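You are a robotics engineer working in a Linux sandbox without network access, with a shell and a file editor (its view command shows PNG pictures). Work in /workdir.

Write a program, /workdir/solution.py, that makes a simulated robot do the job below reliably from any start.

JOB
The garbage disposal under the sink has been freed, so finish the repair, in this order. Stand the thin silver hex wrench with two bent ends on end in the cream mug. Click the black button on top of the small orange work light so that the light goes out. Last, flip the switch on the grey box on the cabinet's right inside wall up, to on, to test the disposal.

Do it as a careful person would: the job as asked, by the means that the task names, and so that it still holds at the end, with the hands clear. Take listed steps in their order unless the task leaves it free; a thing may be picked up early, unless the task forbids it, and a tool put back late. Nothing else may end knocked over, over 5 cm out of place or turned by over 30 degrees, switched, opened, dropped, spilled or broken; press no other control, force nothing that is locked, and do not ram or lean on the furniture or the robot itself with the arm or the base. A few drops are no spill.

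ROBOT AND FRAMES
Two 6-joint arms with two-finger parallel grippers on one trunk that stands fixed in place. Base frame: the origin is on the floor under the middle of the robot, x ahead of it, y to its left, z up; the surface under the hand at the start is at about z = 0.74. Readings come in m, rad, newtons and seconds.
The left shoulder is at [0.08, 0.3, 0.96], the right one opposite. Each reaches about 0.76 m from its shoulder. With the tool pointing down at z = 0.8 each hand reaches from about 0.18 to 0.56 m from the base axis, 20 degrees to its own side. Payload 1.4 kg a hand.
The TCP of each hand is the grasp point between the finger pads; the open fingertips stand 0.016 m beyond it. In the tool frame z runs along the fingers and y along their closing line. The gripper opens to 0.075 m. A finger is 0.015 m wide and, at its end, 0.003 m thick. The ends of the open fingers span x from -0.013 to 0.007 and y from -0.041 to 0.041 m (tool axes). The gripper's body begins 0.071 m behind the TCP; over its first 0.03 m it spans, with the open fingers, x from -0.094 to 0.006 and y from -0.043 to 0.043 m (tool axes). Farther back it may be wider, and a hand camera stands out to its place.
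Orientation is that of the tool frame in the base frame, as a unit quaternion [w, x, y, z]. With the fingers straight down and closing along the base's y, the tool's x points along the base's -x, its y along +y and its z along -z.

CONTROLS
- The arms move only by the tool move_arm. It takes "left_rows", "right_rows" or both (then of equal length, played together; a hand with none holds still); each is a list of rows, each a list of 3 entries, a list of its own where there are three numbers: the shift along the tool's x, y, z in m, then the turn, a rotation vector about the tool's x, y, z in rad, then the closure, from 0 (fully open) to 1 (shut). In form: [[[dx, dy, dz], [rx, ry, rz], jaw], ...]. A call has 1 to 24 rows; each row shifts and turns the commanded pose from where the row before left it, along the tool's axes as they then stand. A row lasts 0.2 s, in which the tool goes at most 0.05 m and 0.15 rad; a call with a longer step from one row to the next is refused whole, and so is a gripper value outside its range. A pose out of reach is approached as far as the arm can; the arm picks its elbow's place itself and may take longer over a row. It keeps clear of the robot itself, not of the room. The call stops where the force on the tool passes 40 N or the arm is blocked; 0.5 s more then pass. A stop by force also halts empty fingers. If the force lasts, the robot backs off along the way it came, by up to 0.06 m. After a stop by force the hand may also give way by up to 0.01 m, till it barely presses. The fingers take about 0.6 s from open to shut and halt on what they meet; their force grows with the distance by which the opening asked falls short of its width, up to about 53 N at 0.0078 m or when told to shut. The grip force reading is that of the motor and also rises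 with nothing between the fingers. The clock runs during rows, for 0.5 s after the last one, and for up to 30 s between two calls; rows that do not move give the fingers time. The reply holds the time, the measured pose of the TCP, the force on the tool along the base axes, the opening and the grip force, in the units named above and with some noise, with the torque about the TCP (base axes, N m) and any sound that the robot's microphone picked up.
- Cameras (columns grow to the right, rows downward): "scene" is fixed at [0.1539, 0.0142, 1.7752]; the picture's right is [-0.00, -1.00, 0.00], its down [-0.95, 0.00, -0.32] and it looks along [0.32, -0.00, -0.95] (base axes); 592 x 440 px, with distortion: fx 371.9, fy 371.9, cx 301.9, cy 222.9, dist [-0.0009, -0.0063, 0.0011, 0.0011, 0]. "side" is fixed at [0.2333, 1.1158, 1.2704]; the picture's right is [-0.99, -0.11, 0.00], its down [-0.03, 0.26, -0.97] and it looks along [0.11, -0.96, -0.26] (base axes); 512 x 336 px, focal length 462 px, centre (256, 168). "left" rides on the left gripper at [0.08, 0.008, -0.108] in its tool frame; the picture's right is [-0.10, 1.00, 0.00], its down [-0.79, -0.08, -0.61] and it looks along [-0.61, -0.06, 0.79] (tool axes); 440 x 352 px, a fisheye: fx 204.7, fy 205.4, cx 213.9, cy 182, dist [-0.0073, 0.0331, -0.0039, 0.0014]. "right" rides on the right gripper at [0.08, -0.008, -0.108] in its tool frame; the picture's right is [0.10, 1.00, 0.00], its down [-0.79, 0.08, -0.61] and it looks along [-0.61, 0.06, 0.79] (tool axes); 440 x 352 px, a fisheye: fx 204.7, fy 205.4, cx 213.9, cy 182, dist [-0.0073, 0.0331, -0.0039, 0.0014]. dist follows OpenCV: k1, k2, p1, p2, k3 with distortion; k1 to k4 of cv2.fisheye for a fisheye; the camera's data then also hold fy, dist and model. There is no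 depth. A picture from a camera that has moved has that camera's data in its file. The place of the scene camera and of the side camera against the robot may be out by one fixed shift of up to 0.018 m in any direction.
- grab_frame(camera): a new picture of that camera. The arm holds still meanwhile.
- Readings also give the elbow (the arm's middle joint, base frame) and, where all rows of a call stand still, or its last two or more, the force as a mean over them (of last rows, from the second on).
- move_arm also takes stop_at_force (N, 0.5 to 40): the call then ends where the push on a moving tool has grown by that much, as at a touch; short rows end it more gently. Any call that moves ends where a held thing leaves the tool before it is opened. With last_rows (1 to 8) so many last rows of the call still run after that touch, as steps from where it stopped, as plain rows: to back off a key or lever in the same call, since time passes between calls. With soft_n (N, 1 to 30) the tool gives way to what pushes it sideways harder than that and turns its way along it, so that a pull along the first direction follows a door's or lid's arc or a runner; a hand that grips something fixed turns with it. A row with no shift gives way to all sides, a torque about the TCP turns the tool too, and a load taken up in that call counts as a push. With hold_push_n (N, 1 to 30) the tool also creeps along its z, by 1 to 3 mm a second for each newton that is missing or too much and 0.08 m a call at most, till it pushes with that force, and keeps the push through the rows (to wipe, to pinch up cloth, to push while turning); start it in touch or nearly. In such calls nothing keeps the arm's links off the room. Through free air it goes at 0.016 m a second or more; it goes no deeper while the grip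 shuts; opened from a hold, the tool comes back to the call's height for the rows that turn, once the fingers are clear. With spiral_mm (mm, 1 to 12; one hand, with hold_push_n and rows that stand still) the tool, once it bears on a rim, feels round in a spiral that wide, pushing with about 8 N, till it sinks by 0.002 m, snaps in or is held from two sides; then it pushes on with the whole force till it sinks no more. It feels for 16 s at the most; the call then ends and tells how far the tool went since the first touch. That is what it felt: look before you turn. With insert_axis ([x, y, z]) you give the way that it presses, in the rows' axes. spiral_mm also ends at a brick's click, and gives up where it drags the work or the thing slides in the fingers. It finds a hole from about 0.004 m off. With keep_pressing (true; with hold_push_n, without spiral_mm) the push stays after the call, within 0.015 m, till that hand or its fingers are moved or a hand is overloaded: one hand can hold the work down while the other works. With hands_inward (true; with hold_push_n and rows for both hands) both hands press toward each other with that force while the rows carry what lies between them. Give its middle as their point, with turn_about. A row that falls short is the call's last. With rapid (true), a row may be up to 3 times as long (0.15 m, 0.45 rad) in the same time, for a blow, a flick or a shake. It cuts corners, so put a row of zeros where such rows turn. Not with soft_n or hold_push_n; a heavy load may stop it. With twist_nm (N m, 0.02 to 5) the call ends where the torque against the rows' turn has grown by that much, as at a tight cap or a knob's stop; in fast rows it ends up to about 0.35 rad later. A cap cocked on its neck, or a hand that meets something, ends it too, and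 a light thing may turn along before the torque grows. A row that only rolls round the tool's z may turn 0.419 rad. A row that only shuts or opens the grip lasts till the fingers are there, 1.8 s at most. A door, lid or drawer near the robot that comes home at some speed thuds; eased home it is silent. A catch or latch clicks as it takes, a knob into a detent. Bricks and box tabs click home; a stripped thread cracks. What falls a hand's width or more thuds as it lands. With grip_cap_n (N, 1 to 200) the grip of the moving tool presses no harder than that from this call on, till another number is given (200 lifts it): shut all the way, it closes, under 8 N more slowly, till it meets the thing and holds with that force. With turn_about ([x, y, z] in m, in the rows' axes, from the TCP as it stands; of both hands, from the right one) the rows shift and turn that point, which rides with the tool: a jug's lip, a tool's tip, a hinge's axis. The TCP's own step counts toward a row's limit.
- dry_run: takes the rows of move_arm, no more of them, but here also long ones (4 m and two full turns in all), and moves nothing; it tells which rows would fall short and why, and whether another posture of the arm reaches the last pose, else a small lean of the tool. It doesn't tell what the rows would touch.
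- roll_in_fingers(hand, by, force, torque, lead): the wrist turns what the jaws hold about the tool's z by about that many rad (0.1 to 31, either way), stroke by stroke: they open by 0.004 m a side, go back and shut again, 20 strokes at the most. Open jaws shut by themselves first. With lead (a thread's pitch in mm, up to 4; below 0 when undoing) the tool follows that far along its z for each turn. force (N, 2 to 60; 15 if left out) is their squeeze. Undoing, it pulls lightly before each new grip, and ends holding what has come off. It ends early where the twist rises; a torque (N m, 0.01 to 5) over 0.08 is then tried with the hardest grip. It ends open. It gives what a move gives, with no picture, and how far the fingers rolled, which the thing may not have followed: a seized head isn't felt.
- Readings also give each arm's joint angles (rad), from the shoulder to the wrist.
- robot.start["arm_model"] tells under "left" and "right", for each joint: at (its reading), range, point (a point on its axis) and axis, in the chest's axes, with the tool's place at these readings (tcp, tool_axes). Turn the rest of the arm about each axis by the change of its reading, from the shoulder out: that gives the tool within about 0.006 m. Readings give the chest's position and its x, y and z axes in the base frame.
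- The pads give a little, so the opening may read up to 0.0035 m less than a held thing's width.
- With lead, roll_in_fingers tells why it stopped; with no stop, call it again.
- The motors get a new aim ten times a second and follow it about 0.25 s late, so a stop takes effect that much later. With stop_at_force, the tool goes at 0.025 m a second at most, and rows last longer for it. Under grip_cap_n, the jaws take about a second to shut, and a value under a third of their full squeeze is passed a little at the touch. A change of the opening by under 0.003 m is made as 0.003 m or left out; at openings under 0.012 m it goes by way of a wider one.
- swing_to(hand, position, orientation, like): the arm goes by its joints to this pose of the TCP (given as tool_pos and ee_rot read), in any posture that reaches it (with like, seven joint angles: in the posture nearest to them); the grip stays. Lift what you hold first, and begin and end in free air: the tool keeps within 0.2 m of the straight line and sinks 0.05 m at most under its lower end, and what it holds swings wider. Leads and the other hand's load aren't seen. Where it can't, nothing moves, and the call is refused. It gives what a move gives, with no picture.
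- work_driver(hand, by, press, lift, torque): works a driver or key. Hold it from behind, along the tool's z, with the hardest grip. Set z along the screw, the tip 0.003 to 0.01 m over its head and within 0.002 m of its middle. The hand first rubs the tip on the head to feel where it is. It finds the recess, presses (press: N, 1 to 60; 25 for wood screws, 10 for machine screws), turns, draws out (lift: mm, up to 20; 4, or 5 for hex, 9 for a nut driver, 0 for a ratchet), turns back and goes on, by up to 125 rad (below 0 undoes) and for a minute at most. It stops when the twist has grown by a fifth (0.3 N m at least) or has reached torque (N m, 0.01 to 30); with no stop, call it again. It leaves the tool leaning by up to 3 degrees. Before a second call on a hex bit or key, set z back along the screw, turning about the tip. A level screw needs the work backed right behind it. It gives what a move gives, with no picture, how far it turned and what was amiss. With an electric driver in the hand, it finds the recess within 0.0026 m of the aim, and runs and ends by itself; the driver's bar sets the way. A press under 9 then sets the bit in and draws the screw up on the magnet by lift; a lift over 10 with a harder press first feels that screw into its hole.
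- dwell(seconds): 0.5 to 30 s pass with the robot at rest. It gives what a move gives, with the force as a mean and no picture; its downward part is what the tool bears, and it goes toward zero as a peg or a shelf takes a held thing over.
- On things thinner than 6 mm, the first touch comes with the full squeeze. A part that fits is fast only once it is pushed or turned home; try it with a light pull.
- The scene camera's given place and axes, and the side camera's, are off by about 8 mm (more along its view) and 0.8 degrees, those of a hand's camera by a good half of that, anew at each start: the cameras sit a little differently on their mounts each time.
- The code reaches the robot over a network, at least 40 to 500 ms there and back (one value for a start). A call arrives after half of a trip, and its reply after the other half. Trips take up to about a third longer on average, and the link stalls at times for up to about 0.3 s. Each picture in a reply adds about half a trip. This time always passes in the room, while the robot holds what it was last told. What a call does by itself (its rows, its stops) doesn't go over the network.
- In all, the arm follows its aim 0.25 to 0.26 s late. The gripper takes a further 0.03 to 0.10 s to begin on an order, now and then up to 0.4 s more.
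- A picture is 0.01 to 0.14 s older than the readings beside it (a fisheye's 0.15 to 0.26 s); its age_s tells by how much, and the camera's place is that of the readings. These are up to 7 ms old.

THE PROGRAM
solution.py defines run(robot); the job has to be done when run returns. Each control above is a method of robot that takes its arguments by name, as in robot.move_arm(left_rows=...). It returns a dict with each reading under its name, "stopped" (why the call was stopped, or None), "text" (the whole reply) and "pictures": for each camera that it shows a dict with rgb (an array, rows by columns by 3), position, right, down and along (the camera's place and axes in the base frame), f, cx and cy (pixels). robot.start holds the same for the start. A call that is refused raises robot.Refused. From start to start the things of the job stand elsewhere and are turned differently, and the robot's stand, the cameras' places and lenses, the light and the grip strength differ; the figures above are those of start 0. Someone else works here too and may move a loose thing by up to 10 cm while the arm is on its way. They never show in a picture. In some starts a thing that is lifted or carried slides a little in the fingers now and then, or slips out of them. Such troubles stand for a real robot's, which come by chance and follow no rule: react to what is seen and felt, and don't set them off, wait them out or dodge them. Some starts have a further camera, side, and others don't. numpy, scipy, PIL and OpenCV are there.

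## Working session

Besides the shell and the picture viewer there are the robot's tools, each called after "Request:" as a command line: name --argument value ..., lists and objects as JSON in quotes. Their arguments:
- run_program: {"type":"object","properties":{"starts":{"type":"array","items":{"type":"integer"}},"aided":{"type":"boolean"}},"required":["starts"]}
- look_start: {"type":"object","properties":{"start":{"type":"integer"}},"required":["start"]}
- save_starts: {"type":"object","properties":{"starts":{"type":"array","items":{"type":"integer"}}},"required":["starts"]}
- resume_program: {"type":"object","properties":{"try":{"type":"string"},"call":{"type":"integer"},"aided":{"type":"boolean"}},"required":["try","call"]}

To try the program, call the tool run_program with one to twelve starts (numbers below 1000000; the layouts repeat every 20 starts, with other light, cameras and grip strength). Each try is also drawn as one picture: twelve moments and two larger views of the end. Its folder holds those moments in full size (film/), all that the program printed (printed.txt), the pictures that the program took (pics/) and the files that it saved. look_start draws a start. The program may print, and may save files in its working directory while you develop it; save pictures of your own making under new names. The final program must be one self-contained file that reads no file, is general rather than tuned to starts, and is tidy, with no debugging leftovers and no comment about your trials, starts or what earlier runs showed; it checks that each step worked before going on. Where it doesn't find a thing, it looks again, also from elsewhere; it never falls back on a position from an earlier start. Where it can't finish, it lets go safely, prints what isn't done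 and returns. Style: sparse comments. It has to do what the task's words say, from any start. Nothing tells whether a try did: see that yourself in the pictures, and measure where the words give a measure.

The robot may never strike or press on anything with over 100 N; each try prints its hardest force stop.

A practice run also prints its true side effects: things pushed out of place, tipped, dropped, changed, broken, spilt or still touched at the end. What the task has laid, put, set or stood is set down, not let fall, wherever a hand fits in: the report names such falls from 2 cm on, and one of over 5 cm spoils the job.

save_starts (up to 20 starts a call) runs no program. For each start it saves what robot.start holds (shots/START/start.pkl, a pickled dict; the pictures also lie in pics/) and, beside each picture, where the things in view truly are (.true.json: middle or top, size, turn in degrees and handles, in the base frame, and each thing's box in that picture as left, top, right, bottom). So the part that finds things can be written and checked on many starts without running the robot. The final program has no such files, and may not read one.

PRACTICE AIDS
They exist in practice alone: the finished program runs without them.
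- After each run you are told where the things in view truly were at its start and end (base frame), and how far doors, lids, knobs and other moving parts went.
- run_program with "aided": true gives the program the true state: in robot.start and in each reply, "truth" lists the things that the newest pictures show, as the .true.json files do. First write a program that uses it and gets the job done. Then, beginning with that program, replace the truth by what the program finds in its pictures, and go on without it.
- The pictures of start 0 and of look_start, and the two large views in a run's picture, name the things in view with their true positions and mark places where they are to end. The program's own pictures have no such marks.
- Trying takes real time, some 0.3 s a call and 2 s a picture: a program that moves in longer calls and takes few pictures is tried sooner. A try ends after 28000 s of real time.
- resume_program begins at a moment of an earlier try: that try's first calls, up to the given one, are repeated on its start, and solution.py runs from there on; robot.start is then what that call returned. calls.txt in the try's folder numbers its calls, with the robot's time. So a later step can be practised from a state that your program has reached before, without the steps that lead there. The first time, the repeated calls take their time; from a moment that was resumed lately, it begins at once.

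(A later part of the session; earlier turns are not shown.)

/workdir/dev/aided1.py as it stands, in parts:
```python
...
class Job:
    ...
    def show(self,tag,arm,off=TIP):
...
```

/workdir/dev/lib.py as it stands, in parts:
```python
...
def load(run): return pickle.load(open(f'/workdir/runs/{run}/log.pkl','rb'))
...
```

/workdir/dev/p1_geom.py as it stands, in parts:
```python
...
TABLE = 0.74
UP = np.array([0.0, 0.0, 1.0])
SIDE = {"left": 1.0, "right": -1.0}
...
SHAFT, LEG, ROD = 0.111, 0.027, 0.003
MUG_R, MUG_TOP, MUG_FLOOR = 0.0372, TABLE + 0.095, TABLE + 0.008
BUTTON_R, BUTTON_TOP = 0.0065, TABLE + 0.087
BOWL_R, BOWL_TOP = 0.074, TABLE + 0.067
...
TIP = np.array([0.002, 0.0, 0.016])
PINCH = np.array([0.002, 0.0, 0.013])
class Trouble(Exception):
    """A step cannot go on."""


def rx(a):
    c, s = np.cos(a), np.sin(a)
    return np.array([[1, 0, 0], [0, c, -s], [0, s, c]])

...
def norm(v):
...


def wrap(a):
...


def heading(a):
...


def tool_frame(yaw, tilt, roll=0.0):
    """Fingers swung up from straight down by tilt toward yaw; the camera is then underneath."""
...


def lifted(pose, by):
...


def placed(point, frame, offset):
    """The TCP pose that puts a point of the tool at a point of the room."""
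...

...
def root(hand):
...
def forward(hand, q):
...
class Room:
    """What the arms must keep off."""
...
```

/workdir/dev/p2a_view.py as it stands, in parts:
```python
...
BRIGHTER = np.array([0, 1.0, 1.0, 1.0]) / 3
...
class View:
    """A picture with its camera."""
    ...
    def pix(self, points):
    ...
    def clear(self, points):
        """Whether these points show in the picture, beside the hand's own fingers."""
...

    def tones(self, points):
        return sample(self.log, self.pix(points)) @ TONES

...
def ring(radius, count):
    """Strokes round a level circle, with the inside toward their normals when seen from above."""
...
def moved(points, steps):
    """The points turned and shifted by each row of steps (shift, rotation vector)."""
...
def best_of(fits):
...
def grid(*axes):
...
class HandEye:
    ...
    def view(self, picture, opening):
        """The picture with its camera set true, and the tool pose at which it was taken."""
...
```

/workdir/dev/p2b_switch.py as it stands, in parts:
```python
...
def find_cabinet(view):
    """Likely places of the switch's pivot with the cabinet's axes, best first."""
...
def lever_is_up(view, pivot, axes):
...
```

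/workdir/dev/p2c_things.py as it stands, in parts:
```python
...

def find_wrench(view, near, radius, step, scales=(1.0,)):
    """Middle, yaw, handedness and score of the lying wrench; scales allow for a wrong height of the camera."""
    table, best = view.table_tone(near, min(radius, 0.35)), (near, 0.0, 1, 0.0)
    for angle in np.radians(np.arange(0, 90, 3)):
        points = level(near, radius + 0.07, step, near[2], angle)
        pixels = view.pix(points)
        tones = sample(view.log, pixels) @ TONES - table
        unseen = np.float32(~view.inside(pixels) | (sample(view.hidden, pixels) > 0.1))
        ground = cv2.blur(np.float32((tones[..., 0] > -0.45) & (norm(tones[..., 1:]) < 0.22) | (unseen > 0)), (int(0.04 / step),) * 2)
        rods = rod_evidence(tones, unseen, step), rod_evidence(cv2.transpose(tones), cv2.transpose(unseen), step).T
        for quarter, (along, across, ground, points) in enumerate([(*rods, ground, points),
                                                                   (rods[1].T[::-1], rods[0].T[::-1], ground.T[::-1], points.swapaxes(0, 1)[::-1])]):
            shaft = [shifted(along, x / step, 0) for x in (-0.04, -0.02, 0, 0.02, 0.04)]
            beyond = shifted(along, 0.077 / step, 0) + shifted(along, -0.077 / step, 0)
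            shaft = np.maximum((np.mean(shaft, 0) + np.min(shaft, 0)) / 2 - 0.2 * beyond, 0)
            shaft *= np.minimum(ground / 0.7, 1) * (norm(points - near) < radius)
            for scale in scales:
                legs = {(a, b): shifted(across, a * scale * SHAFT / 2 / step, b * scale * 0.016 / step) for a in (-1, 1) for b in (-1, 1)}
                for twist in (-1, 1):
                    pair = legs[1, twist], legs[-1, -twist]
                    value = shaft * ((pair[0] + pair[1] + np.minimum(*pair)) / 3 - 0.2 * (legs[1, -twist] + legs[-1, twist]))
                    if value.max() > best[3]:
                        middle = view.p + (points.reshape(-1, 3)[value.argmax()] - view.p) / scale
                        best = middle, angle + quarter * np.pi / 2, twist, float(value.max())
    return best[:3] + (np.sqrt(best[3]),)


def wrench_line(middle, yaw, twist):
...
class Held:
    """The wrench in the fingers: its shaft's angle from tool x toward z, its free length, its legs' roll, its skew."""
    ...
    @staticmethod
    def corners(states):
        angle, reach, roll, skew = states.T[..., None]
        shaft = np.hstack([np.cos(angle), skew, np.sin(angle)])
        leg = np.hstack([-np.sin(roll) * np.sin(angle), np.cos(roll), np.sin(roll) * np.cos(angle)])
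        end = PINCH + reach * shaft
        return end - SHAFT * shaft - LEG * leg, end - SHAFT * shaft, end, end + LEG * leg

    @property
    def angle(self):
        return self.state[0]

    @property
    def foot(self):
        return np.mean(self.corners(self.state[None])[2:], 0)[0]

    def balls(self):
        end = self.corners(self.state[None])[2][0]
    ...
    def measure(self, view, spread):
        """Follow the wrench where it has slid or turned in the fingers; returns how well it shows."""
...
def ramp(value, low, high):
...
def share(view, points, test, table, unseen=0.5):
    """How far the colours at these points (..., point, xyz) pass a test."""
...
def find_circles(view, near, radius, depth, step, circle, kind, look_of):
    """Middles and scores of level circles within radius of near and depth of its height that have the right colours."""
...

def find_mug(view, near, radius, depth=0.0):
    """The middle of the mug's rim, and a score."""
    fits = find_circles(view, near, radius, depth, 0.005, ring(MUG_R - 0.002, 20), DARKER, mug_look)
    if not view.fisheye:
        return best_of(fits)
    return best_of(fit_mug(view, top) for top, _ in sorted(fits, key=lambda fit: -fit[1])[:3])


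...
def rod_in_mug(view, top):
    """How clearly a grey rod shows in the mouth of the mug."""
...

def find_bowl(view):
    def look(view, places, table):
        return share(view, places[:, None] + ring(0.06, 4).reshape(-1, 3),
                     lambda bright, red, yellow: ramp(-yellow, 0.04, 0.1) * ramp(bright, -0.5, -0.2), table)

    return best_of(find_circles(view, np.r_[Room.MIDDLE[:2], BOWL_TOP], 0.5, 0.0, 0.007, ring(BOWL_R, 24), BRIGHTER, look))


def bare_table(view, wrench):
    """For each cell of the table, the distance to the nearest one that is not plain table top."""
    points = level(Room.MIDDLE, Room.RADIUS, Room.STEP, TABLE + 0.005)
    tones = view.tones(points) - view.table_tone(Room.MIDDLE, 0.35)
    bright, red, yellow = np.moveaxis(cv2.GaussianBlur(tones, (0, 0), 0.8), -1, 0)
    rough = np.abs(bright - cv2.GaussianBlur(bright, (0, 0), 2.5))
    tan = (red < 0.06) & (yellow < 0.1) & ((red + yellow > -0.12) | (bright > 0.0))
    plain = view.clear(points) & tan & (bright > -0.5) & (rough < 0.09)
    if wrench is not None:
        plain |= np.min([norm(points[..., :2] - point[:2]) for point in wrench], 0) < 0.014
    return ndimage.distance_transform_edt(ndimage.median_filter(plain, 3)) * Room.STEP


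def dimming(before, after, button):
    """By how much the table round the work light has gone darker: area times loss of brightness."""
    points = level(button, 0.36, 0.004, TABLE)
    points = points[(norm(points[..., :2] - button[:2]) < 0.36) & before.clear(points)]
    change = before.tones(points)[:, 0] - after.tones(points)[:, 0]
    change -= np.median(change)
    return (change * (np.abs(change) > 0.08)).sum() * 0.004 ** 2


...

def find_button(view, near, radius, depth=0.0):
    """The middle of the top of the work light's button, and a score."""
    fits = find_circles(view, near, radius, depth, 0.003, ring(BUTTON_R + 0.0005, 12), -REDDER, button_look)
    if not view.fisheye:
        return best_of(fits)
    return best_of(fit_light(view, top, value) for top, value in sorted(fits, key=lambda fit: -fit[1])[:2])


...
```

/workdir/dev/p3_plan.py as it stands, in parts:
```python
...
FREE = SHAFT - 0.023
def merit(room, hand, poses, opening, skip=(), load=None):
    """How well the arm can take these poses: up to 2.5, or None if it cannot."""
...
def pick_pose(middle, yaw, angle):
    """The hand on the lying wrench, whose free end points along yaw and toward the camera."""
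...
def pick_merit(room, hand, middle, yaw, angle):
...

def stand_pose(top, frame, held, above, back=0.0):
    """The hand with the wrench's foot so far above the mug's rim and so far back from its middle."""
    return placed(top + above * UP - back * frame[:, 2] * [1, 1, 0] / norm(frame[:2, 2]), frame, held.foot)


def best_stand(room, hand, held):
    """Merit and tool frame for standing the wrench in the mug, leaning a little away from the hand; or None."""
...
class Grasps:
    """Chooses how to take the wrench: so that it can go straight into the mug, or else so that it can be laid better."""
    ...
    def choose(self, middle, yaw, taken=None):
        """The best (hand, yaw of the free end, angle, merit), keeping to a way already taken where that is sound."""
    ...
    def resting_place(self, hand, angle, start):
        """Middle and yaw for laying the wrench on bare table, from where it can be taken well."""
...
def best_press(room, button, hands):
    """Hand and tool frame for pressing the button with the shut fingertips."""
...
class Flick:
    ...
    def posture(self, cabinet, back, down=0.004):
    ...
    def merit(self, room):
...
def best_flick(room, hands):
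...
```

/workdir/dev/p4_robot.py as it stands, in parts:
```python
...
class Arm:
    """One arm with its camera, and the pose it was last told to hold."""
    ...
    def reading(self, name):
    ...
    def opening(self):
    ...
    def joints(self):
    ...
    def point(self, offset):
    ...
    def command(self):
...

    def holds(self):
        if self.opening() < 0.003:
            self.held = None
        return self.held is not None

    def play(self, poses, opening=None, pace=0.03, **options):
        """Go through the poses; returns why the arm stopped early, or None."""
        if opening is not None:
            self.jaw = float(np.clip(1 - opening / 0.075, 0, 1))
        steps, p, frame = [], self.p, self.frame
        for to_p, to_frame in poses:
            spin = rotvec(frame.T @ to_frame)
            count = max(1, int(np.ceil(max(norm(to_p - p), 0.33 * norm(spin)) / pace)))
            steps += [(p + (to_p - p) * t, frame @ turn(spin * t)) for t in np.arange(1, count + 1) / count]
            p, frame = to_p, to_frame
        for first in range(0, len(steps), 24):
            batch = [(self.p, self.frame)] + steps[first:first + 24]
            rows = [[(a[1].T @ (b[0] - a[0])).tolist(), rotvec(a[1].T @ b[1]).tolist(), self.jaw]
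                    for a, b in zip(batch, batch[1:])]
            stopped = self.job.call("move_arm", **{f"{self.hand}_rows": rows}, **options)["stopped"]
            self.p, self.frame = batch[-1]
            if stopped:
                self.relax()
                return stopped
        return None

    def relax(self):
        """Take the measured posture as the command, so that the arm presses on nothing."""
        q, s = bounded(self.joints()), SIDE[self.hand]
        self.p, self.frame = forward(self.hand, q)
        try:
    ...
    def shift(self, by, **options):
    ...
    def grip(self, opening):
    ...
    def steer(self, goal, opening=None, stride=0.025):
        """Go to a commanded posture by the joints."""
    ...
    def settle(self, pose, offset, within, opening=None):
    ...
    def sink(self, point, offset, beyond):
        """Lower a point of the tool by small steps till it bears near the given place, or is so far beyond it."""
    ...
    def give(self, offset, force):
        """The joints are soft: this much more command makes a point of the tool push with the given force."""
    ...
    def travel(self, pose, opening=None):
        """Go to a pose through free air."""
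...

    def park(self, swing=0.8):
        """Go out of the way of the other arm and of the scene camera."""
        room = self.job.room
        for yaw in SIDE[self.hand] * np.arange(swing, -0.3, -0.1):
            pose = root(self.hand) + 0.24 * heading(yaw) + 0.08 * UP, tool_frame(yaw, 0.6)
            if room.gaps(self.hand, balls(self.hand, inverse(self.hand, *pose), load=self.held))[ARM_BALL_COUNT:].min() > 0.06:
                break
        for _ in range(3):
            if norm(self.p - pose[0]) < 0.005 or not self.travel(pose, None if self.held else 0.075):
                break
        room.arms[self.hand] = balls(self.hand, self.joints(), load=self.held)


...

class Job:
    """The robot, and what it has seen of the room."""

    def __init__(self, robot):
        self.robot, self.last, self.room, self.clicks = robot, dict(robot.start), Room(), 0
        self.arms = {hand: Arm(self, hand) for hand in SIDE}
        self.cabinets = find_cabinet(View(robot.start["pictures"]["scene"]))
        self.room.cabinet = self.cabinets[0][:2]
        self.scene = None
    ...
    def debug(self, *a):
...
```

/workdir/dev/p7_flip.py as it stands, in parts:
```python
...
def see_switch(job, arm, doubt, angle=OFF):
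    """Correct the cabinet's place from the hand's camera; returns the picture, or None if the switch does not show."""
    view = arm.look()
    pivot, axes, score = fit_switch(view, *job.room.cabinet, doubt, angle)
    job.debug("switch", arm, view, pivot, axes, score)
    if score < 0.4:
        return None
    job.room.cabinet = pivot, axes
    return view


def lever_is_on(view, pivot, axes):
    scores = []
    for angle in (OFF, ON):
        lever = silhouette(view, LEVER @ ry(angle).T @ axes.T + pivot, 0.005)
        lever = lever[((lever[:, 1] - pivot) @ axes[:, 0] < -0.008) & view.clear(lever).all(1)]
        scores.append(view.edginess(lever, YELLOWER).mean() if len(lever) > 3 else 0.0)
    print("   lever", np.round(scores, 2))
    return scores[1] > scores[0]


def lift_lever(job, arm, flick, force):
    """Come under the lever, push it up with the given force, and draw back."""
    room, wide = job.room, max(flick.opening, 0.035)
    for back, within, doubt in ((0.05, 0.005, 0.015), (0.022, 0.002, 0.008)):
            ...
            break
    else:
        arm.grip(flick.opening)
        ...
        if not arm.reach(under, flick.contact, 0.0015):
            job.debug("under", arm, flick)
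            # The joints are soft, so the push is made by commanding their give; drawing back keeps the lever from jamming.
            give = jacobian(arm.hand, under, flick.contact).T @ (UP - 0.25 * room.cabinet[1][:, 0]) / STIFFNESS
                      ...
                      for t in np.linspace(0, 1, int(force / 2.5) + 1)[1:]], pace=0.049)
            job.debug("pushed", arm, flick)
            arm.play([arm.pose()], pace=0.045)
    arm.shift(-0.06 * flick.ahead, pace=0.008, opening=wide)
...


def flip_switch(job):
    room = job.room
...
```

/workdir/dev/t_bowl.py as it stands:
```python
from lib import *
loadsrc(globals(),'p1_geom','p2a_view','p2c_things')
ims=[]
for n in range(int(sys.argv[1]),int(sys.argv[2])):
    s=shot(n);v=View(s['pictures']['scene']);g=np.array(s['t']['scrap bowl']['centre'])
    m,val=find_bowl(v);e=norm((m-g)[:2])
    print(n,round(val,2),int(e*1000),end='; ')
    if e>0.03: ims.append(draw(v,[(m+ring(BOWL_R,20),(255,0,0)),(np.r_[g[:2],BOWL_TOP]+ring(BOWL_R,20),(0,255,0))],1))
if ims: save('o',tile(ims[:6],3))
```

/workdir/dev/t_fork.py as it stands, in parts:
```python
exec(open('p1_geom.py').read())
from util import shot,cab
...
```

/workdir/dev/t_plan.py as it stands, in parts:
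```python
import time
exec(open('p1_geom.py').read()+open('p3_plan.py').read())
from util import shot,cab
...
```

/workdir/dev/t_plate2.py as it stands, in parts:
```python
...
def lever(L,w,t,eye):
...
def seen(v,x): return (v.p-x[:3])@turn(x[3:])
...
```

View /workdir/pics/o.png

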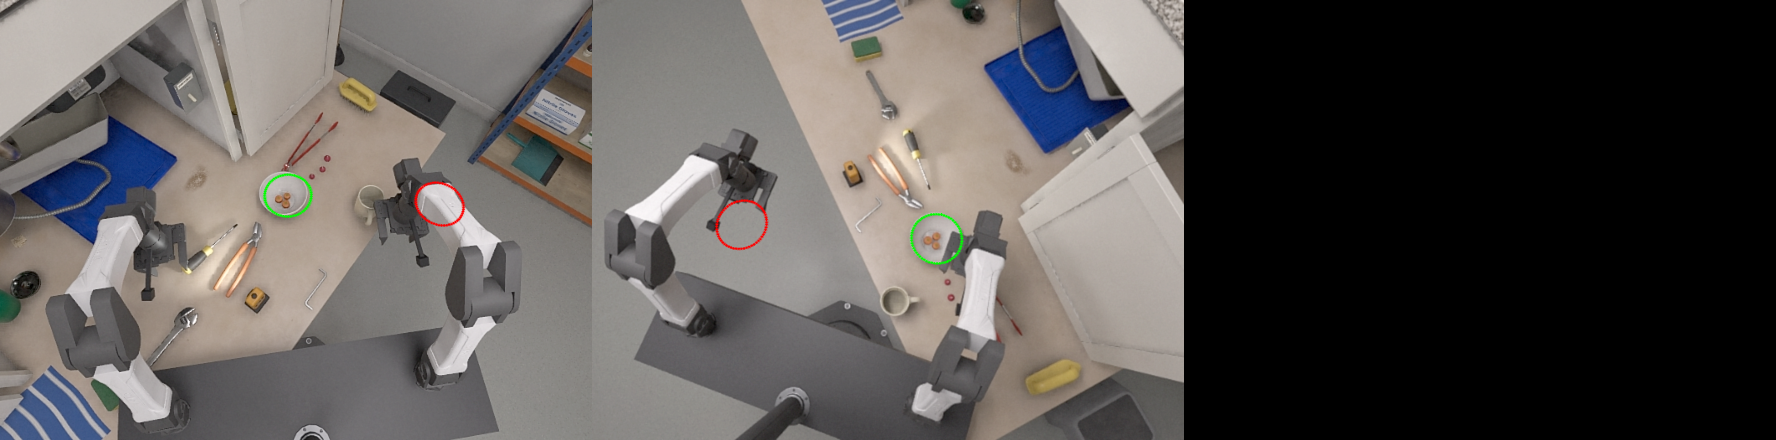

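```bash
cd /workdir/dev; python - <<'E'
import re
s=open('p2c_things.py').read()
s=s.replace('''def find_wrench(view, near, radius, step, scales=(1.0,)):
    """Middle, yaw, handedness and score of the lying wrench; scales allow for a wrong height of the camera."""
    table, best''','''def find_wrench(view, near, radius):
    """Middle, yaw, handedness and score of the lying wrench; scales allow for a wrong height of a hand's camera."""
    step, scales = (0.0015, np.arange(0.88, 1.13, 0.03)) if view.fisheye else (0.002, [1.0])
    table, best''')
s=s.replace('''def find_mug(view, near, radius, depth=0.0):''','''def find_mug(view, near, radius):''')
s=s.replace('''find_circles(view, near, radius, depth, 0.005, ring(MUG_R''','''find_circles(view, near, radius, 0.024 * view.fisheye, 0.005, ring(MUG_R''')
s=s.replace('''def find_button(view, near, radius, depth=0.0):''','''def find_button(view, near, radius):''')
s=s.replace('''find_circles(view, near, radius, depth, 0.003, ring(BUTTON_R''','''find_circles(view, near, radius, 0.016 * view.fisheye, 0.003, ring(BUTTON_R''')
a=s.index('def find_bowl');b=s.index('def bare_table')
s=s[:a]+'''def bowl_look(view, places, table):
    def white(bright, red, yellow):
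        return ramp(-yellow, 0.04, 0.1) * ramp(bright, -0.5, -0.2)

    def tan(bright, red, yellow):
        return ramp(red + yellow, -0.13, -0.07) * ramp(bright, -0.7, -0.4)

    within, outside = (places[:, None] + ring(r, 4).reshape(-1, 3) for r in (0.06, 0.092))
    return share(view, within, white, table) * ramp(share(view, outside, tan, table), 0.0, 0.6)


def find_bowl(view, near, radius):
    return best_of(find_circles(view, near, radius, 0.0, 0.007, ring(BOWL_R, 24), BRIGHTER, bowl_look))


'''+s[b:]
s=s.replace("& before.clear(points)]","& before.clear(points) & after.clear(points)]")
open('p2c_things.py','w').write(s)
s=open('p2a_view.py').read()
s=s.replace('''    def tones(self, points):''','''    def hide(self, spheres):
        for pixel, (*centre, radius) in zip(self.pix(spheres[:, :3]), spheres):
            cv2.circle(self.hidden, np.int32(pixel).tolist(), int((radius + 0.012) * self.focal[0] / norm(centre - self.p)), 1, -1)

    def tones(self, points):''')
open('p2a_view.py','w').write(s)
s=open('t_bowl.py').read()
s=s.replace("m,val=find_bowl(v)","[v.hide(balls(h,qof(s,h))) for h in SIDE];m,val=find_bowl(v,np.r_[.42,0,BOWL_TOP],.55)")
open('t_bowl.py','w').write(s)
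open('lib.py','a').write('''
def qof(r,h):
    a=r[h+'_joint angles'];s=1 if h=='left' else -1
    return np.array([-s*a[0],a[1],a[3],a[4],s*(a[5]-np.pi/2),-s*a[6]])
''')
E
export OMP_NUM_THREADS=1 OPENBLAS_NUM_THREADS=1; (python t_bowl.py 20 40 > /tmp/a.txt &  python t_bowl.py 40 60 > /tmp/b.txt; wait); cat /tmp/a.txt /tmp/b.txt
python - <<'E'
from lib import *
for r in ('005_start0','005_start13'):
    for e in load(r):
        if e['tag'] in ('gripped','lifted','over2','in','let','out','stood') and e['cam']!='side': print(r,e['tag'],e['T']['offset hex wrench'],e['T']['mug']['centre'])
E
```

```text
20 0.79 21; 21 0.81 23; 22 0.85 13; 23 0.8 16; 24 0.78 10; 25 0.79 17; 26 0.82 25; 27 0.78 23; 28 0.86 12; 29 0.71 12; 30 0.49 21; 31 0.76 10; 32 0.88 5; 33 0.85 14; 34 0.86 21; 35 0.84 20; 36 0.53 8; 37 0.77 13; 38 0.72 7; 39 0.82 13; 40 0.82 8; 41 0.7 11; 42 0.87 3; 43 0.82 8; 44 0.8 12; 45 0.64 27; 46 0.65 23; 47 0.74 13; 48 0.79 18; 49 0.78 9; 50 0.45 20; 51 0.88 18; 52 0.87 5; 53 0.77 6; 54 0.79 12; 55 0.71 29; 56 0.46 18; 57 0.8 14; 58 0.68 29; 59 0.81 11; 005_start0 gripped {'name': 'offset hex wrench', 'centre': [0.301, 0.132, 0.743], 'size': [0.117, 0.056, 0.006], 'yaw': -37.0, 'tilt': 0, 'foot_top_z': [0.74, 0.747]} [0.327, -0.141, 0.787]
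005_start0 lifted {'name': 'offset hex wrench', 'centre': [0.296, 0.136, 0.781], 'size': [0.117, 0.056, 0.006], 'yaw': -37.0, 'tilt': 1, 'foot_top_z': [0.777, 0.786]} [0.327, -0.141, 0.787]
005_start0 over2 {'name': 'offset hex wrench', 'centre': [0.357, -0.145, 0.895], 'size': [0.117, 0.056, 0.006], 'yaw': -55.0, 'tilt': 76, 'foot_top_z': [0.837, 0.953]} [0.327, -0.141, 0.787]
005_start0 in {'name': 'offset hex wrench', 'centre': [0.36, -0.151, 0.804], 'size': [0.117, 0.056, 0.006], 'yaw': -53.0, 'tilt': 77, 'foot_top_z': [0.746, 0.862]} [0.327, -0.141, 0.787]
005_start0 let {'name': 'offset hex wrench', 'centre': [0.363, -0.155, 0.803], 'size': [0.117, 0.056, 0.006], 'yaw': -55.0, 'tilt': 72, 'foot_top_z': [0.746, 0.86]} [0.327, -0.141, 0.787]
005_start0 out {'name': 'offset hex wrench', 'centre': [0.365, -0.15, 0.803], 'size': [0.117, 0.056, 0.006], 'yaw': -50.0, 'tilt': 73, 'foot_top_z': [0.746, 0.86]} [0.329, -0.139, 0.787]
005_start0 stood {'name': 'offset hex wrench', 'centre': [0.365, -0.15, 0.803], 'size': [0.117, 0.056, 0.006], 'yaw': -50.0, 'tilt': 73, 'foot_top_z': [0.746, 0.86]} [0.329, -0.139, 0.787]
005_start13 gripped {'name': 'offset hex wrench', 'centre': [0.326, -0.046, 0.743], 'size': [0.117, 0.056, 0.006], 'yaw': -33.0, 'tilt': 0, 'foot_top_z': [0.74, 0.746]} [0.377, -0.28, 0.787]
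005_start13 lifted {'name': 'offset hex wrench', 'centre': [0.317, -0.053, 0.775], 'size': [0.117, 0.056, 0.006], 'yaw': -32.0, 'tilt': 2, 'foot_top_z': [0.771, 0.779]} [0.377, -0.28, 0.787]
005_start13 over2 {'name': 'offset hex wrench', 'centre': [0.378, -0.277, 0.898], 'size': [0.117, 0.056, 0.006], 'yaw': 0.0, 'tilt': 78, 'foot_top_z': [0.838, 0.959]} [0.377, -0.28, 0.787]
005_start13 in {'name': 'offset hex wrench', 'centre': [0.373, -0.275, 0.801], 'size': [0.117, 0.056, 0.006], 'yaw': -16.0, 'tilt': 73, 'foot_top_z': [0.739, 0.864]} [0.365, -0.285, 0.787]
005_start13 let {'name': 'offset hex wrench', 'centre': [0.374, -0.277, 0.801], 'size': [0.117, 0.056, 0.006], 'yaw': -19.0, 'tilt': 66, 'foot_top_z': [0.746, 0.856]} [0.366, -0.285, 0.788]
005_start13 out {'name': 'offset hex wrench', 'centre': [0.373, -0.277, 0.801], 'size': [0.117, 0.056, 0.006], 'yaw': -19.0, 'tilt': 67, 'foot_top_z': [0.746, 0.856]} [0.366, -0.285, 0.787]
005_start13 stood {'name': 'offset hex wrench', 'centre': [0.373, -0.277, 0.801], 'size': [0.117, 0.056, 0.006], 'yaw': -19.0, 'tilt': 67, 'foot_top_z': [0.746, 0.856]} [0.366, -0.285, 0.787]
```

```bash
cd /workdir/dev; python - <<'E'
s=open('p1_geom.py').read()
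s=s.replace('''    """A step cannot go on."""
''','''    """A step cannot go on."""


class Lost(Trouble):
    """A thing is not where it was; the step can begin again."""
''')
open('p1_geom.py','w').write(s)

s=open('p4_robot.py').read()
a=s.index('    def holds(self):');b=s.index('    def play(self')
s=s[:a]+s[b:]
s=s.replace('''            if stopped:
                self.relax()
                return stopped
        return None
''','''            if stopped:
                self.relax()
            if self.held and self.opening() < 0.003:
                self.held = None
                raise Lost("the wrench slipped out of the fingers")
            if stopped:
                return stopped
        return None
''')
s=s.replace('''    def park(self, swing=0.8):''','''    def withdraw(self):
        """Back off from low work, first along the fingers."""
        if self.pose()[0][2] < TABLE + 0.16:
            self.play([(self.p - 0.04 * self.frame[:, 2], self.frame)] * (self.held is None), pace=0.012)
            self.shift((TABLE + 0.16 + 0.08 * bool(self.held) - self.p[2]) * UP, pace=0.02)

    def overlook(self, place):
        """A picture of the table round a place from well above it."""
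        away = np.arctan2(*(place - root(self.hand))[1::-1])
        for height, tilt in itertools.product((0.26, 0.22), (0.3, 0.6, 0.9)):
            pose = np.r_[place[:2], TABLE + height] - 0.15 * (tilt - 0.3) * heading(away), tool_frame(away, tilt)
            if merit(self.job.room, self.hand, [pose], 0.075, load=self.held):
                self.travel(pose, None if self.held else 0.075)
                return self.look()
        return None

    def park(self, swing=0.8):''')
a=s.index('class Job:')
s=s[:a]+'''# For each thing: its finder, its height, and the least score in the scene's and in a hand's picture.
THINGS = {"wrench": (find_wrench, TABLE + ROD, 0.5, 0.55), "mug": (find_mug, MUG_TOP, 0.62, 0.4),
          "light": (find_button, BUTTON_TOP, 0.27, 0.5), "bowl": (find_bowl, BOWL_TOP, 0.4, 1.0)}


class Job:
    """The robot, and what it has seen of the room."""

    def __init__(self, robot):
        self.robot, self.last, self.room, self.clicks = robot, dict(robot.start), Room(), 0
        self.arms = {hand: Arm(self, hand) for hand in SIDE}
        self.cabinets = find_cabinet(View(robot.start["pictures"]["scene"]))
        self.room.cabinet = self.cabinets[0][:2]
        self.scene, self.seen, self.guesses = None, {}, {}

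    def call(self, name, **arguments):
        reply = getattr(self.robot, name)(**arguments)
        self.last.update(reply)
        self.clicks += len(re.findall(r"heard:.*click", reply["text"]))
        return reply

    def picture(self, camera):
        time.sleep(0.25)
        return self.call("grab_frame", camera=camera)["pictures"][camera]

    def look(self):
        view = View(self.picture("scene"))
        for arm in self.arms.values():
            view.hide(balls(arm.hand, arm.joints(), load=arm.held))
        return view

    def sight(self, name, view, near=None, radius=0.55):
        """The place of a thing in a picture (of the wrench also its yaw and handedness), or None."""
        finder, height, *least = THINGS[name]
        *found, score = finder(view, np.r_[(Room.MIDDLE if near is None else near)[:2], height], radius)
        self.guesses[name] = found[0]
        if score < least[view.fisheye]:
            return None
        if name == "mug":
            self.room.posts.update(mug=(found[0], 0.04), handle=(found[0] - 0.012 * UP, 0.07))
        elif name != "wrench":
            self.room.posts[name] = found[0], {"light": 0.038, "bowl": BOWL_R + 0.002}[name]
        return found

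    def survey(self, swing=0.8):
        """Park the arms and note the tall things that the scene camera shows."""
        for arm in self.arms.values():
            arm.park(swing)
        self.scene = self.look()
        self.seen = {name: self.sight(name, self.scene) for name in ("mug", "light", "bowl")}

    def surveyed(self, name):
        if name not in self.seen:
            self.seen[name] = self.sight(name, self.scene)
        return self.seen[name]

    def locate(self, name):
        """A thing's place from the last survey; else look again with the arms elsewhere, then with the hands."""
        if not self.surveyed(name):
            self.survey(1.4)
        if self.surveyed(name):
            return self.seen[name]
        for place in [self.guesses[name]] + list(grid([0.33, 0.5], [0.3, 0.1, -0.1, -0.3], [TABLE])):
            arm = self.only("left" if place[1] > 0 else "right")
            view = arm.overlook(place)
            found = view and self.sight(name, view, place, 0.2)
            if found:
                return found
        raise Trouble(f"the {name} is nowhere to be seen")

    def only(self, hand):
        """This arm, with the other one out of its way."""
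        for arm in self.arms.values():
            if arm.hand != hand:
                arm.park()
        return self.arms[hand]
'''
open('p4_robot.py','w').write(s)

s=open('p3_plan.py').read()
s=s.replace('''    @property
    def foot''','''XX''')
s=s.replace('''def stand_pose(top, frame, held, above, back=0.0):
    """The hand with the wrench's foot so far above the mug's rim and so far back from its middle."""
    return placed(top + above * UP - back * frame[:, 2] * [1, 1, 0] / norm(frame[:2, 2]), frame, held.foot)
''','''def stand_pose(top, frame, held, above, back=0.0):
    """The hand with the wrench's foot so far above the mug's rim and so far back from its place in the mug."""
    ahead = frame[:, 2] * [1, 1, 0] / norm(frame[:2, 2])
    return placed(top + above * UP - back * ahead + 0.4 * (frame @ (held.foot - PINCH)) * [1, 1, 0], frame, held.foot)
''')
open('p3_plan.py','w').write(s)

s=open('p7_flip.py').read()
s=s.replace('''    job.debug("switch", arm, view, pivot, axes, score)
''','').replace('''            job.debug("under", arm, flick)
''','').replace('''            job.debug("pushed", arm, flick)
''','')
a=s.index('def lever_is_on');b=s.index('def lift_lever')
s=s[:a]+s[b:]
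a=s.index('def flip_switch')
s=s[:a]+'''def face_switch(job):
    """Bring a hand before the switch; returns it and the way to lift the lever."""
    room = job.room
    for cabinet, doubt in itertools.product(job.cabinets[:3], (0.04, 0.08)):
        room.cabinet = cabinet[:2]
        flick = best_flick(room, SIDE)
        if not np.isfinite(flick.merit(room)):
            continue
        arm = job.only(flick.hand)
        for back, doubt in ((0.12 + doubt, doubt), (0.10, 0.02)):
            q = next(q for q in (flick.posture(room.cabinet, b) for b in np.r_[np.arange(back, 0.06, -0.01), 0.06]) if q is not None)
            arm.travel(forward(arm.hand, q), 0.072)
            if not see_switch(job, arm, doubt):
                break
            flick = best_flick(room, [arm.hand])
        else:
            return arm, flick
    room.cabinet = job.cabinets[0][:2]
    raise Trouble("the switch is nowhere to be seen")


def flip_switch(job):
    arm, flick = face_switch(job)
    arm.travel(forward(arm.hand, flick.posture(job.room.cabinet, 0.08)), 0.072)
    for force in (15, 20, 25, 30, 36):
        lift_lever(job, arm, flick, force)
        arm.grip(0.072)
        view = see_switch(job, arm, 0.012, None)
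        if view and lever_is_up(view, *job.room.cabinet) > 0.45:
            return
    raise Trouble("the switch stays off")
'''
open('p7_flip.py','w').write(s)
E
cat > p5_wrench.py <<'E'


# ---------------------------------------------------------------- step 1: the wrench

def hover_over_wrench(job, grasps, middle, yaw):
    """Bring a hand close over the wrench, following it where it has been moved."""
    way = grasps.choose(middle, yaw)
    height = 0.1
    for _ in range(8):
        hand, end, angle, _ = way
        arm, pose = job.only(hand), lifted(pick_pose(middle, end, angle), height)
        if height < 0.1:
            arm.settle(pose, PINCH, 0.004)
        else:
            arm.travel(pose, 0.075)
        found = job.sight("wrench", arm.look(), middle, 0.14)
        if not found and height == 0.1:
            break
        if not found:
            height = 0.1
            continue
        off, turned = norm(found[0][:2] - middle[:2]), wrap(2 * (found[1] - end)) / 2
        middle, yaw, twist = found
        if off > 0.045 or abs(turned) > 0.25 or not pick_merit(job.room, hand, middle, end + turned, angle):
            way, height = grasps.choose(middle, yaw, way if off < 0.045 else None), 0.1
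        elif height < 0.1 and off < 0.015:
            return arm, middle, end + turned, angle, twist
        else:
            way, height = (hand, end + turned, angle, 0), 0.04
    raise Lost("the wrench is not where it was")


def take_wrench(job, middle, yaw):
    """Pinch the wrench near one end and lift it; returns the arm that holds it."""
    arm, middle, end, angle, twist = hover_over_wrench(job, Grasps(job.room), middle, yaw)
    pose = pick_pose(middle, end, angle)
    arm.settle(lifted(pose, 0.018), PINCH, 0.002, 0.03)
    arm.sink(pose[0] + pose[1] @ PINCH, PINCH, 0.025)
    arm.grip(0.0)
    if not 0.003 < arm.opening() < 0.012:
        arm.grip(0.03)
        raise Lost("the fingers missed the wrench")
    arm.held = Held(angle, FREE, np.pi * (twist > 0))
    arm.shift(0.04 * UP, pace=0.008)
    arm.held.measure(arm.look(), [0.1, 0.006, 0.4, 0.03])
    arm.shift(0.08 * UP, pace=0.02)
    return arm


def lay_wrench(job, arm):
    """Lay the wrench on bare table where it can be taken better."""
    held = arm.held
    middle, yaw = Grasps(job.room).resting_place(arm.hand, held.angle, arm.point(PINCH))
    pose = pick_pose(middle, yaw, held.angle)
    arm.travel(lifted(pose, 0.1))
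    arm.settle(lifted(pose, 0.03), PINCH, 0.005)
    arm.sink(pose[0] + pose[1] @ PINCH, PINCH, 0.03)
    arm.held = None
    arm.grip(0.03)


def see_mug(job, arm, radius):
    """Correct the mug's place and the wrench's seat in the fingers; returns by how far the mug was off, or None."""
    view, top = arm.look(), job.room.posts["mug"][0]
    arm.held.measure(view, [0.15, 0.008, 0.08, 0.02])
    found = job.sight("mug", view, top, radius)
    return norm(found[0][:2] - top[:2]) if found else None


def hover_over_mug(job, arm):
    """Bring the wrench's foot just over the mug, following the mug where it has been moved; returns the tool's frame."""
    room, held = job.room, arm.held
    for _ in range(6):
        plan = best_stand(room, arm.hand, held)
        if not plan:
            return None
        frame, angle = plan[0], held.angle
        arm.travel(stand_pose(room.posts["mug"][0], frame, held, 0.04, 0.05))
        off = see_mug(job, arm, 0.13)
        if off is None:
            view = arm.overlook(room.posts["mug"][0])
            if not (view and job.sight("mug", view, room.posts["mug"][0], 0.2) or job.sight("mug", job.look())):
                return None
        elif off < 0.045 and abs(held.angle - angle) < 0.12:
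            for _ in range(3):
                arm.settle(stand_pose(room.posts["mug"][0], frame, held, 0.02), held.foot, 0.003)
                off = see_mug(job, arm, 0.04)
                if off is None:
                    break
                if off < 0.008:
                    return frame
    return None


def lower_into_mug(job, arm, frame):
    """Set the wrench on the mug's floor and let go; returns whether it got there."""
    held = arm.held
    for above in (-0.03, -0.06):
        top = job.room.posts["mug"][0]
        arm.settle(stand_pose(top, frame, held, above), held.foot, 0.004)
    pose = stand_pose(top, frame, held, MUG_FLOOR + ROD - MUG_TOP)
    if arm.sink(pose[0] + frame @ held.foot, held.foot, 0.02) > 0.025:
        return False
    arm.held = None
    arm.grip(0.022)
    return True


def wrench_stands(job):
    """Whether the wrench has left the table and shows in the mug."""
    if job.surveyed("wrench"):
        return False
    top = job.locate("mug")[0]
    if rod_in_mug(job.scene, top) > 0.5:
        return True
    arm = job.only("left" if top[1] > 0 else "right")
    view = arm.overlook(top)
    found = view and job.sight("mug", view, top, 0.13)
    return bool(found) and rod_in_mug(view, found[0]) > 0.5


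def stand_wrench(job):
    for attempt in range(8):
        job.survey()
        if attempt and wrench_stands(job):
            return
        job.locate("mug")
        middle, yaw, twist = job.locate("wrench")
        job.room.bare = bare_table(job.scene, wrench_line(middle, yaw, twist))
        try:
            arm = take_wrench(job, middle, yaw)
            for _ in range(3):
                frame = hover_over_mug(job, arm)
                if frame is None or lower_into_mug(job, arm, frame):
                    break
                arm.withdraw()
            if arm.held:
                lay_wrench(job, arm)
        except Lost as reason:
            print(f"{reason}: starting over")
        for arm in job.arms.values():
            arm.withdraw()
    raise Trouble("the wrench would not stay in hand")
E
cat > p6_light.py <<'E'


# ---------------------------------------------------------------- step 2: the work light

def hover_over_button(job, button):
    """Bring a hand close over the button, following the light where it has been moved."""
    hand, frame = best_press(job.room, button, SIDE)
    height = 0.08
    for _ in range(8):
        arm, pose = job.only(hand), placed(button + height * UP, frame, TIP)
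        if height < 0.08:
            arm.settle(pose, TIP, 0.004)
        else:
            arm.travel(pose, 0.075)
        found = job.sight("light", arm.look(), button, 0.13)
        if not found:
            break
        off, button = norm(found[0][:2] - button[:2]), found[0]
        if off > 0.045:
            (hand, frame), height = best_press(job.room, button, SIDE), 0.08
        elif height < 0.08 and off < 0.01:
            return arm, frame, button
        else:
            height = 0.035
    raise Lost("the work light is not where it was")


def press_button(job, button, most):
    """Press ever harder, up to the given force, till the button clicks."""
    arm, frame, button = hover_over_button(job, button)
    clicks = job.clicks
    arm.settle(placed(button + 0.014 * UP, frame, TIP), TIP, 0.0015, 0.0)
    arm.sink(button, TIP, 0.014)
    start, touch = arm.command(), arm.point(TIP)
    for force in np.arange(2.0, most, 2.0):
        if job.clicks > clicks or norm(arm.point(TIP) - touch) > 0.01 or arm.steer(start + arm.give(TIP, -force * UP)):
            break
    arm.play([lifted(arm.pose(), 0.01), lifted(arm.pose(), 0.06)], pace=0.02)


def click_light(job):
    job.survey()
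    button = job.locate("light")[0]
    lit, clicks = job.scene, job.clicks
    for force in (12, 16, 20, 26, 32, 38):
        try:
            press_button(job, button, force)
        except Lost as reason:
            print(f"{reason}: starting over")
        for arm in job.arms.values():
            arm.withdraw()
        job.survey()
        button = job.locate("light")[0]
        if dimming(lit, job.scene, button) > (0.0005 if (job.clicks - clicks) % 2 else 0.002):
            return
    raise Trouble("the light stays on")
E
cat > p8_main.py <<'E'


def let_go(job):
    """Lay down what is held and take the hands clear."""
    for arm in job.arms.values():
        try:
            arm.withdraw()
            if arm.held:
                lay_wrench(job, arm)
                arm.withdraw()
            arm.park()
        except (Trouble, job.robot.Refused) as reason:
            print(f"The {arm.hand} arm stays where it is: {reason}.")


def run(robot):
    job = Job(robot)
    steps = [("stand the wrench in the mug", stand_wrench), ("click the work light off", click_light),
             ("flip the disposal switch on", flip_switch)]
    try:
        for arm in job.arms.values():
            arm.shift(0.08 * UP)
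        while steps:
            steps[0][1](job)
            steps.pop(0)
    except (Trouble, robot.Refused) as reason:
        print(f"Stopped, as {reason}. Not done: {'; '.join(name for name, _ in steps)}.")
    let_go(job)
E
cat > dbg.py <<'E'


import pickle, traceback
np.set_printoptions(precision=3, suppress=True, linewidth=200)
_LOG, _T, _J = [], {}, []
def _pack(x):
    if isinstance(x, View):
        d = {k: v for k, v in vars(x).items() if k not in ('log', 'slopes')}
        if 'hid' not in d: x.hid = d['hid'] = np.packbits(x.hidden > 0.5)
        d.pop('hidden'); return d
    if isinstance(x, Held): return x.state.copy()
    return x
def _truth(name):
    try:
        if name == 'find_wrench': return np.array(_T['offset hex wrench']['centre'])
        if name == 'find_mug': t = _T['mug']; return np.r_[t['centre'][:2], MUG_TOP] - 0.019 * heading(np.radians(t['yaw']))
        if name == 'find_button': return np.array(_T['work light button']['handles'][0])
        if name == 'fit_switch': return np.array(_T['disposal switch']['pivot'])
    except KeyError: return None
def _mm(v): return ','.join('%d' % round(x * 1000) for x in v)
_OUT = open('dbg.txt', 'w')
def _say(*a): print('%5.1f' % _J[0].last['clock'] if _J else '', *a, file=_OUT, flush=True)
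def _wrap(name, f):
    def g(*a, **k):
        pa = [_pack(x) for x in a]; t0 = time.time(); r = f(*a, **k); dt = time.time() - t0
        v = next(x for x in a if isinstance(x, View))
        _LOG.append(dict(name=name, args=pa, out=r, T=dict(_T), state=a[0].state.copy() if name == 'measure' else None,
                         last={k: v for k, v in _J[0].last.items() if k.startswith(('left', 'right', 'clock'))} if _J else None))
        tr = _truth(name); s = '#%d %s%s' % (len(_LOG) - 1, name, ' hand' if v.fisheye else '')
        if name == 'find_cabinet': _say(s, [(_mm(p), round(x, 2)) for p, _, x in r[:2]])
        elif isinstance(r, (tuple, list)): _say(s, '%.2f' % r[-1], 'at', _mm(r[0]), 'off', _mm(r[0] - a[1]) if v.fisheye else '', 'err ' + _mm(r[0] - tr) if tr is not None else '', ('yaw %.0f tw %d' % (np.degrees(r[1]), r[2])) if name == 'find_wrench' else '', '%.1fs' % dt)
        elif name == 'measure': _say(s, '%.2f' % r, pa[0], '->', a[0].state, {k: _T.get('offset hex wrench', {}).get(k) for k in ('centre', 'tilt', 'foot_top_z')} if _T else '')
        else: _say(s, '%.4f' % r)
        return r
    return g
for _n in 'find_cabinet find_wrench find_mug find_button find_bowl fit_switch rod_in_mug dimming lever_is_up'.split():
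    globals()[_n] = _wrap(_n, globals()[_n])
for _n, _v in THINGS.items(): THINGS[_n] = (globals()[_v[0].__name__],) + _v[1:]
Held.measure = _wrap('measure', Held.measure)
def _trace(owner, name, show=None):
    f = getattr(owner, name) if owner else globals()[name]
    def g(*a, **k):
        t0 = time.time()
        try: r = f(*a, **k)
        except Trouble as e: _say('!!', name, e); raise
        _say('--', name, show(a, r) if show else '', '%.1fs' % (time.time() - t0)); return r
    setattr(owner, name, g) if owner else globals().__setitem__(name, g)
_trace(Arm, 'sink', lambda a, r: 'left %s F %s' % (_mm(a[0].point(a[2]) - a[1]), a[0].reading('wrist_force')))
_trace(Arm, 'reach', lambda a, r: '%s left %s %s' % (a[0].hand, _mm(a[0].point(a[2]) - forward(a[0].hand, a[1])[0] - forward(a[0].hand, a[1])[1] @ a[2]), r or ''))
_trace(Arm, 'travel', lambda a, r: '%s %s %s' % (a[0].hand, _mm(a[1][0]), r or ''))
_trace(Arm, 'grip', lambda a, r: '%.3f -> %.4f' % (a[1], a[0].opening()))
_trace(Grasps, 'choose', lambda a, r: '%s end %.0f angle %.0f merit %.2f' % (r[0], np.degrees(r[1]), np.degrees(r[2]), r[3]))
_trace(Grasps, 'resting_place', lambda a, r: '%s %.0f' % (_mm(r[0]), np.degrees(r[1])))
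_trace(None, 'best_press', lambda a, r: '%s z %s' % (r[0], r[1][:, 2]))
_trace(None, 'best_flick', lambda a, r: '%s z %s open %.3f merit %.2f' % (r.hand, r.frame[:, 2], r.opening, r.merit(a[0])))
for _n in 'take_wrench lay_wrench hover_over_mug lower_into_mug stand_wrench press_button click_light lift_lever flip_switch'.split():
    _trace(None, _n, lambda a, r: '' if r is None or isinstance(r, Arm) else r[:, 2] if isinstance(r, np.ndarray) else r)
_call = Job.call
def _dcall(self, name, **kw):
    _J[:] = [self]; r = _call(self, name, **kw)
    tr = r.get('truth', [])
    for t in (tr.get('things', []) if isinstance(tr, dict) else tr): _T[t['name']] = t
    if r['stopped']: _say('   STOP', name, r['stopped'][:100])
    for l in r['text'].split('\n'):
        if 'heard' in l: _say('   ', l[:80])
    return r
Job.call = _dcall
_run = run
def run(robot):
    t0 = time.time()
    try: _run(robot)
    except Exception: traceback.print_exc(); _say(traceback.format_exc())
    finally: pickle.dump(_LOG, open('log.pkl', 'wb')); _say('end %.0fs' % (time.time() - t0))
E
sed -i 's/^def _wrap(name, f):/def _wrap(name, f):/' dbg.py
python - <<'E'
s=open('/workdir/dev/dbg.py').read()
s=s.replace("""for _n in 'find_cabinet find_wrench""","""_names = {k: v[0].__name__ for k, v in THINGS.items()}
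for _n in 'find_cabinet find_wrench""").replace("globals()[_v[0].__name__]","globals()[_names[_n]]")
open('/workdir/dev/dbg.py','w').write(s)
E
cat > mk.sh <<'E'
cd /workdir/dev
cat p1_geom.py p2a_view.py p2b_switch.py p2c_things.py p3_plan.py p4_robot.py p5_wrench.py p6_light.py p7_flip.py p8_main.py > clean.py
if [ "$1" = clean ]; then cp clean.py ../solution.py; else cat clean.py dbg.py > ../solution.py; fi
python -m pyflakes clean.py 2>/dev/null; python -c "import ast;ast.parse(open('/workdir/solution.py').read())"; wc -l clean.py
E
bash mk.sh; cd /tmp && python -c "exec(open('/workdir/solution.py').read())"
```

```text
1575 clean.py
```

Request:
run_program --starts '[0,13]' --aided true

```text
start 0: the program ran to its end; ended at 197 s after 93 calls; force stops 0; side effects: none; picture: runs/013_start0/film.png
truly, at the start (base frame, m): offset hex wrench middle [0.297, 0.125, 0.743], turned -40.0 degrees; mug middle [0.327, -0.141, 0.787], turned 176.0 degrees; work light button middle [0.378, 0.25, 0.825], slid to -0.0 (shut 0.0, open 0.003); disposal switch middle [0.717, -0.039, 1.034], turned to -25.0 degrees (shut -25.0, open 25.0); work light middle [0.378, 0.25, 0.781], turned -90.0 degrees; radish end middle [0.495, -0.27, 0.751], turned 25.0 degrees; radish end middle [0.483, -0.225, 0.75], turned -5.0 degrees; water pump pliers middle [0.493, 0.179, 0.748], turned -82.0 degrees; radish end middle [0.495, -0.18, 0.751], turned -35.0 degrees; adjustable spanner middle [0.42, 0.48, 0.748], turned -90.0 degrees; tongs middle [0.595, -0.276, 0.755], turned -90.0 degrees; flat screwdriver middle [0.593, 0.21, 0.755], turned -96.0 degrees; right cabinet door middle [0.607, -0.328, 1.047], turned to 177.0 degrees (shut 0.0, open 178.0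); scrubbing brush middle [0.472, -0.54, 0.782], turned -5.0 degrees; carrot end middle [0.513, -0.067, 0.755], turned -90.0 degrees; scrap bowl middle [0.513, -0.05, 0.774], turned -90.0 degrees
truly, at the end (base frame, m): offset hex wrench middle [0.362, -0.151, 0.801], turned -58.0 degrees; mug middle [0.328, -0.141, 0.787], turned 177.0 degrees; work light button middle [0.378, 0.25, 0.825], slid to -0.0 (shut 0.0, open 0.003); disposal switch middle [0.717, -0.039, 1.046], turned to 25.0 degrees (shut -25.0, open 25.0); adjustable spanner middle [0.42, 0.48, 0.748], turned -90.0 degrees; scrubbing brush middle [0.472, -0.54, 0.782], turned -5.0 degrees; work light middle [0.378, 0.25, 0.781], turned -90.0 degrees; sponge middle [0.45, 0.655, 0.756]; right cabinet door middle [0.607, -0.328, 1.047], turned to 177.0 degrees (shut 0.0, open 178.0); radish end middle [0.495, -0.27, 0.751], turned 25.0 degrees
truly, parts that move: work light button slides from 0 (shut) to 3 (open) mm: -0 at the start, -0 to 2.3 on the way, -0 at the end; disposal switch turns from -25 (shut) to 25 (open) degrees: -25 at the start, -25 to 25 on the way, 25 at the end; right cabinet door turns from 0 (shut) to 178 (open) degrees: 177 at the start, 177 to 177 on the way, 177 at the end; tank temperature dial turns from -70 (shut) to 70 (open) degrees: 0 at the start, 0 to 0 on the way, 0 at the end

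start 13: the program ran to its end; ended at 226 s after 77 calls; force stops 0; side effects: none; picture: runs/013_start13/film.png
truly, at the start (base frame, m): offset hex wrench middle [0.328, -0.045, 0.743], turned -39.0 degrees; mug middle [0.377, -0.28, 0.787], turned -65.0 degrees; work light button middle [0.475, 0.15, 0.825], slid to -0.0 (shut 0.0, open 0.003); disposal switch middle [0.817, -0.139, 1.034], turned to -25.0 degrees (shut -25.0, open 25.0); adjustable spanner middle [0.52, 0.38, 0.748], turned -90.0 degrees; work light middle [0.475, 0.15, 0.781], turned -90.0 degrees; radish end middle [0.58, -0.325, 0.75], turned -5.0 degrees; radish end middle [0.592, -0.28, 0.751], turned -35.0 degrees; radish end middle [0.592, -0.37, 0.751], turned 25.0 degrees; carrot end middle [0.61, -0.167, 0.755], turned -90.0 degrees; scrap bowl middle [0.61, -0.15, 0.774], turned -90.0 degrees; carrot end middle [0.595, -0.141, 0.755], turned -10.0 degrees; carrot end middle [0.625, -0.142, 0.755], turned -50.0 degrees; water pump pliers middle [0.59, 0.079, 0.748], turned -82.0 degrees; sponge middle [0.55, 0.555, 0.756]; tongs middle [0.692, -0.376, 0.755], turned -90.0 degrees
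truly, at the end (base frame, m): offset hex wrench middle [0.378, -0.245, 0.802], turned 49.0 degrees; mug middle [0.377, -0.28, 0.787], turned -65.0 degrees; work light button middle [0.475, 0.15, 0.825], slid to -0.0 (shut 0.0, open 0.003); disposal switch middle [0.817, -0.139, 1.034], turned to -25.0 degrees (shut -25.0, open 25.0); adjustable spanner middle [0.52, 0.38, 0.748], turned -90.0 degrees; sponge middle [0.55, 0.555, 0.756]
truly, parts that move: work light button slides from 0 (shut) to 3 (open) mm: -0 at the start, -0 to -0 on the way, -0 at the end; disposal switch turns from -25 (shut) to 25 (open) degrees: -25 at the start, -25 to -25 on the way, -25 at the end; right cabinet door turns from 0 (shut) to 178 (open) degrees: 177 at the start, 177 to 177 on the way, 177 at the end
Stopped, as the wrench is nowhere to be seen. Not done: stand the wrench in the mug; click the work light off; flip the disposal switch on.
```

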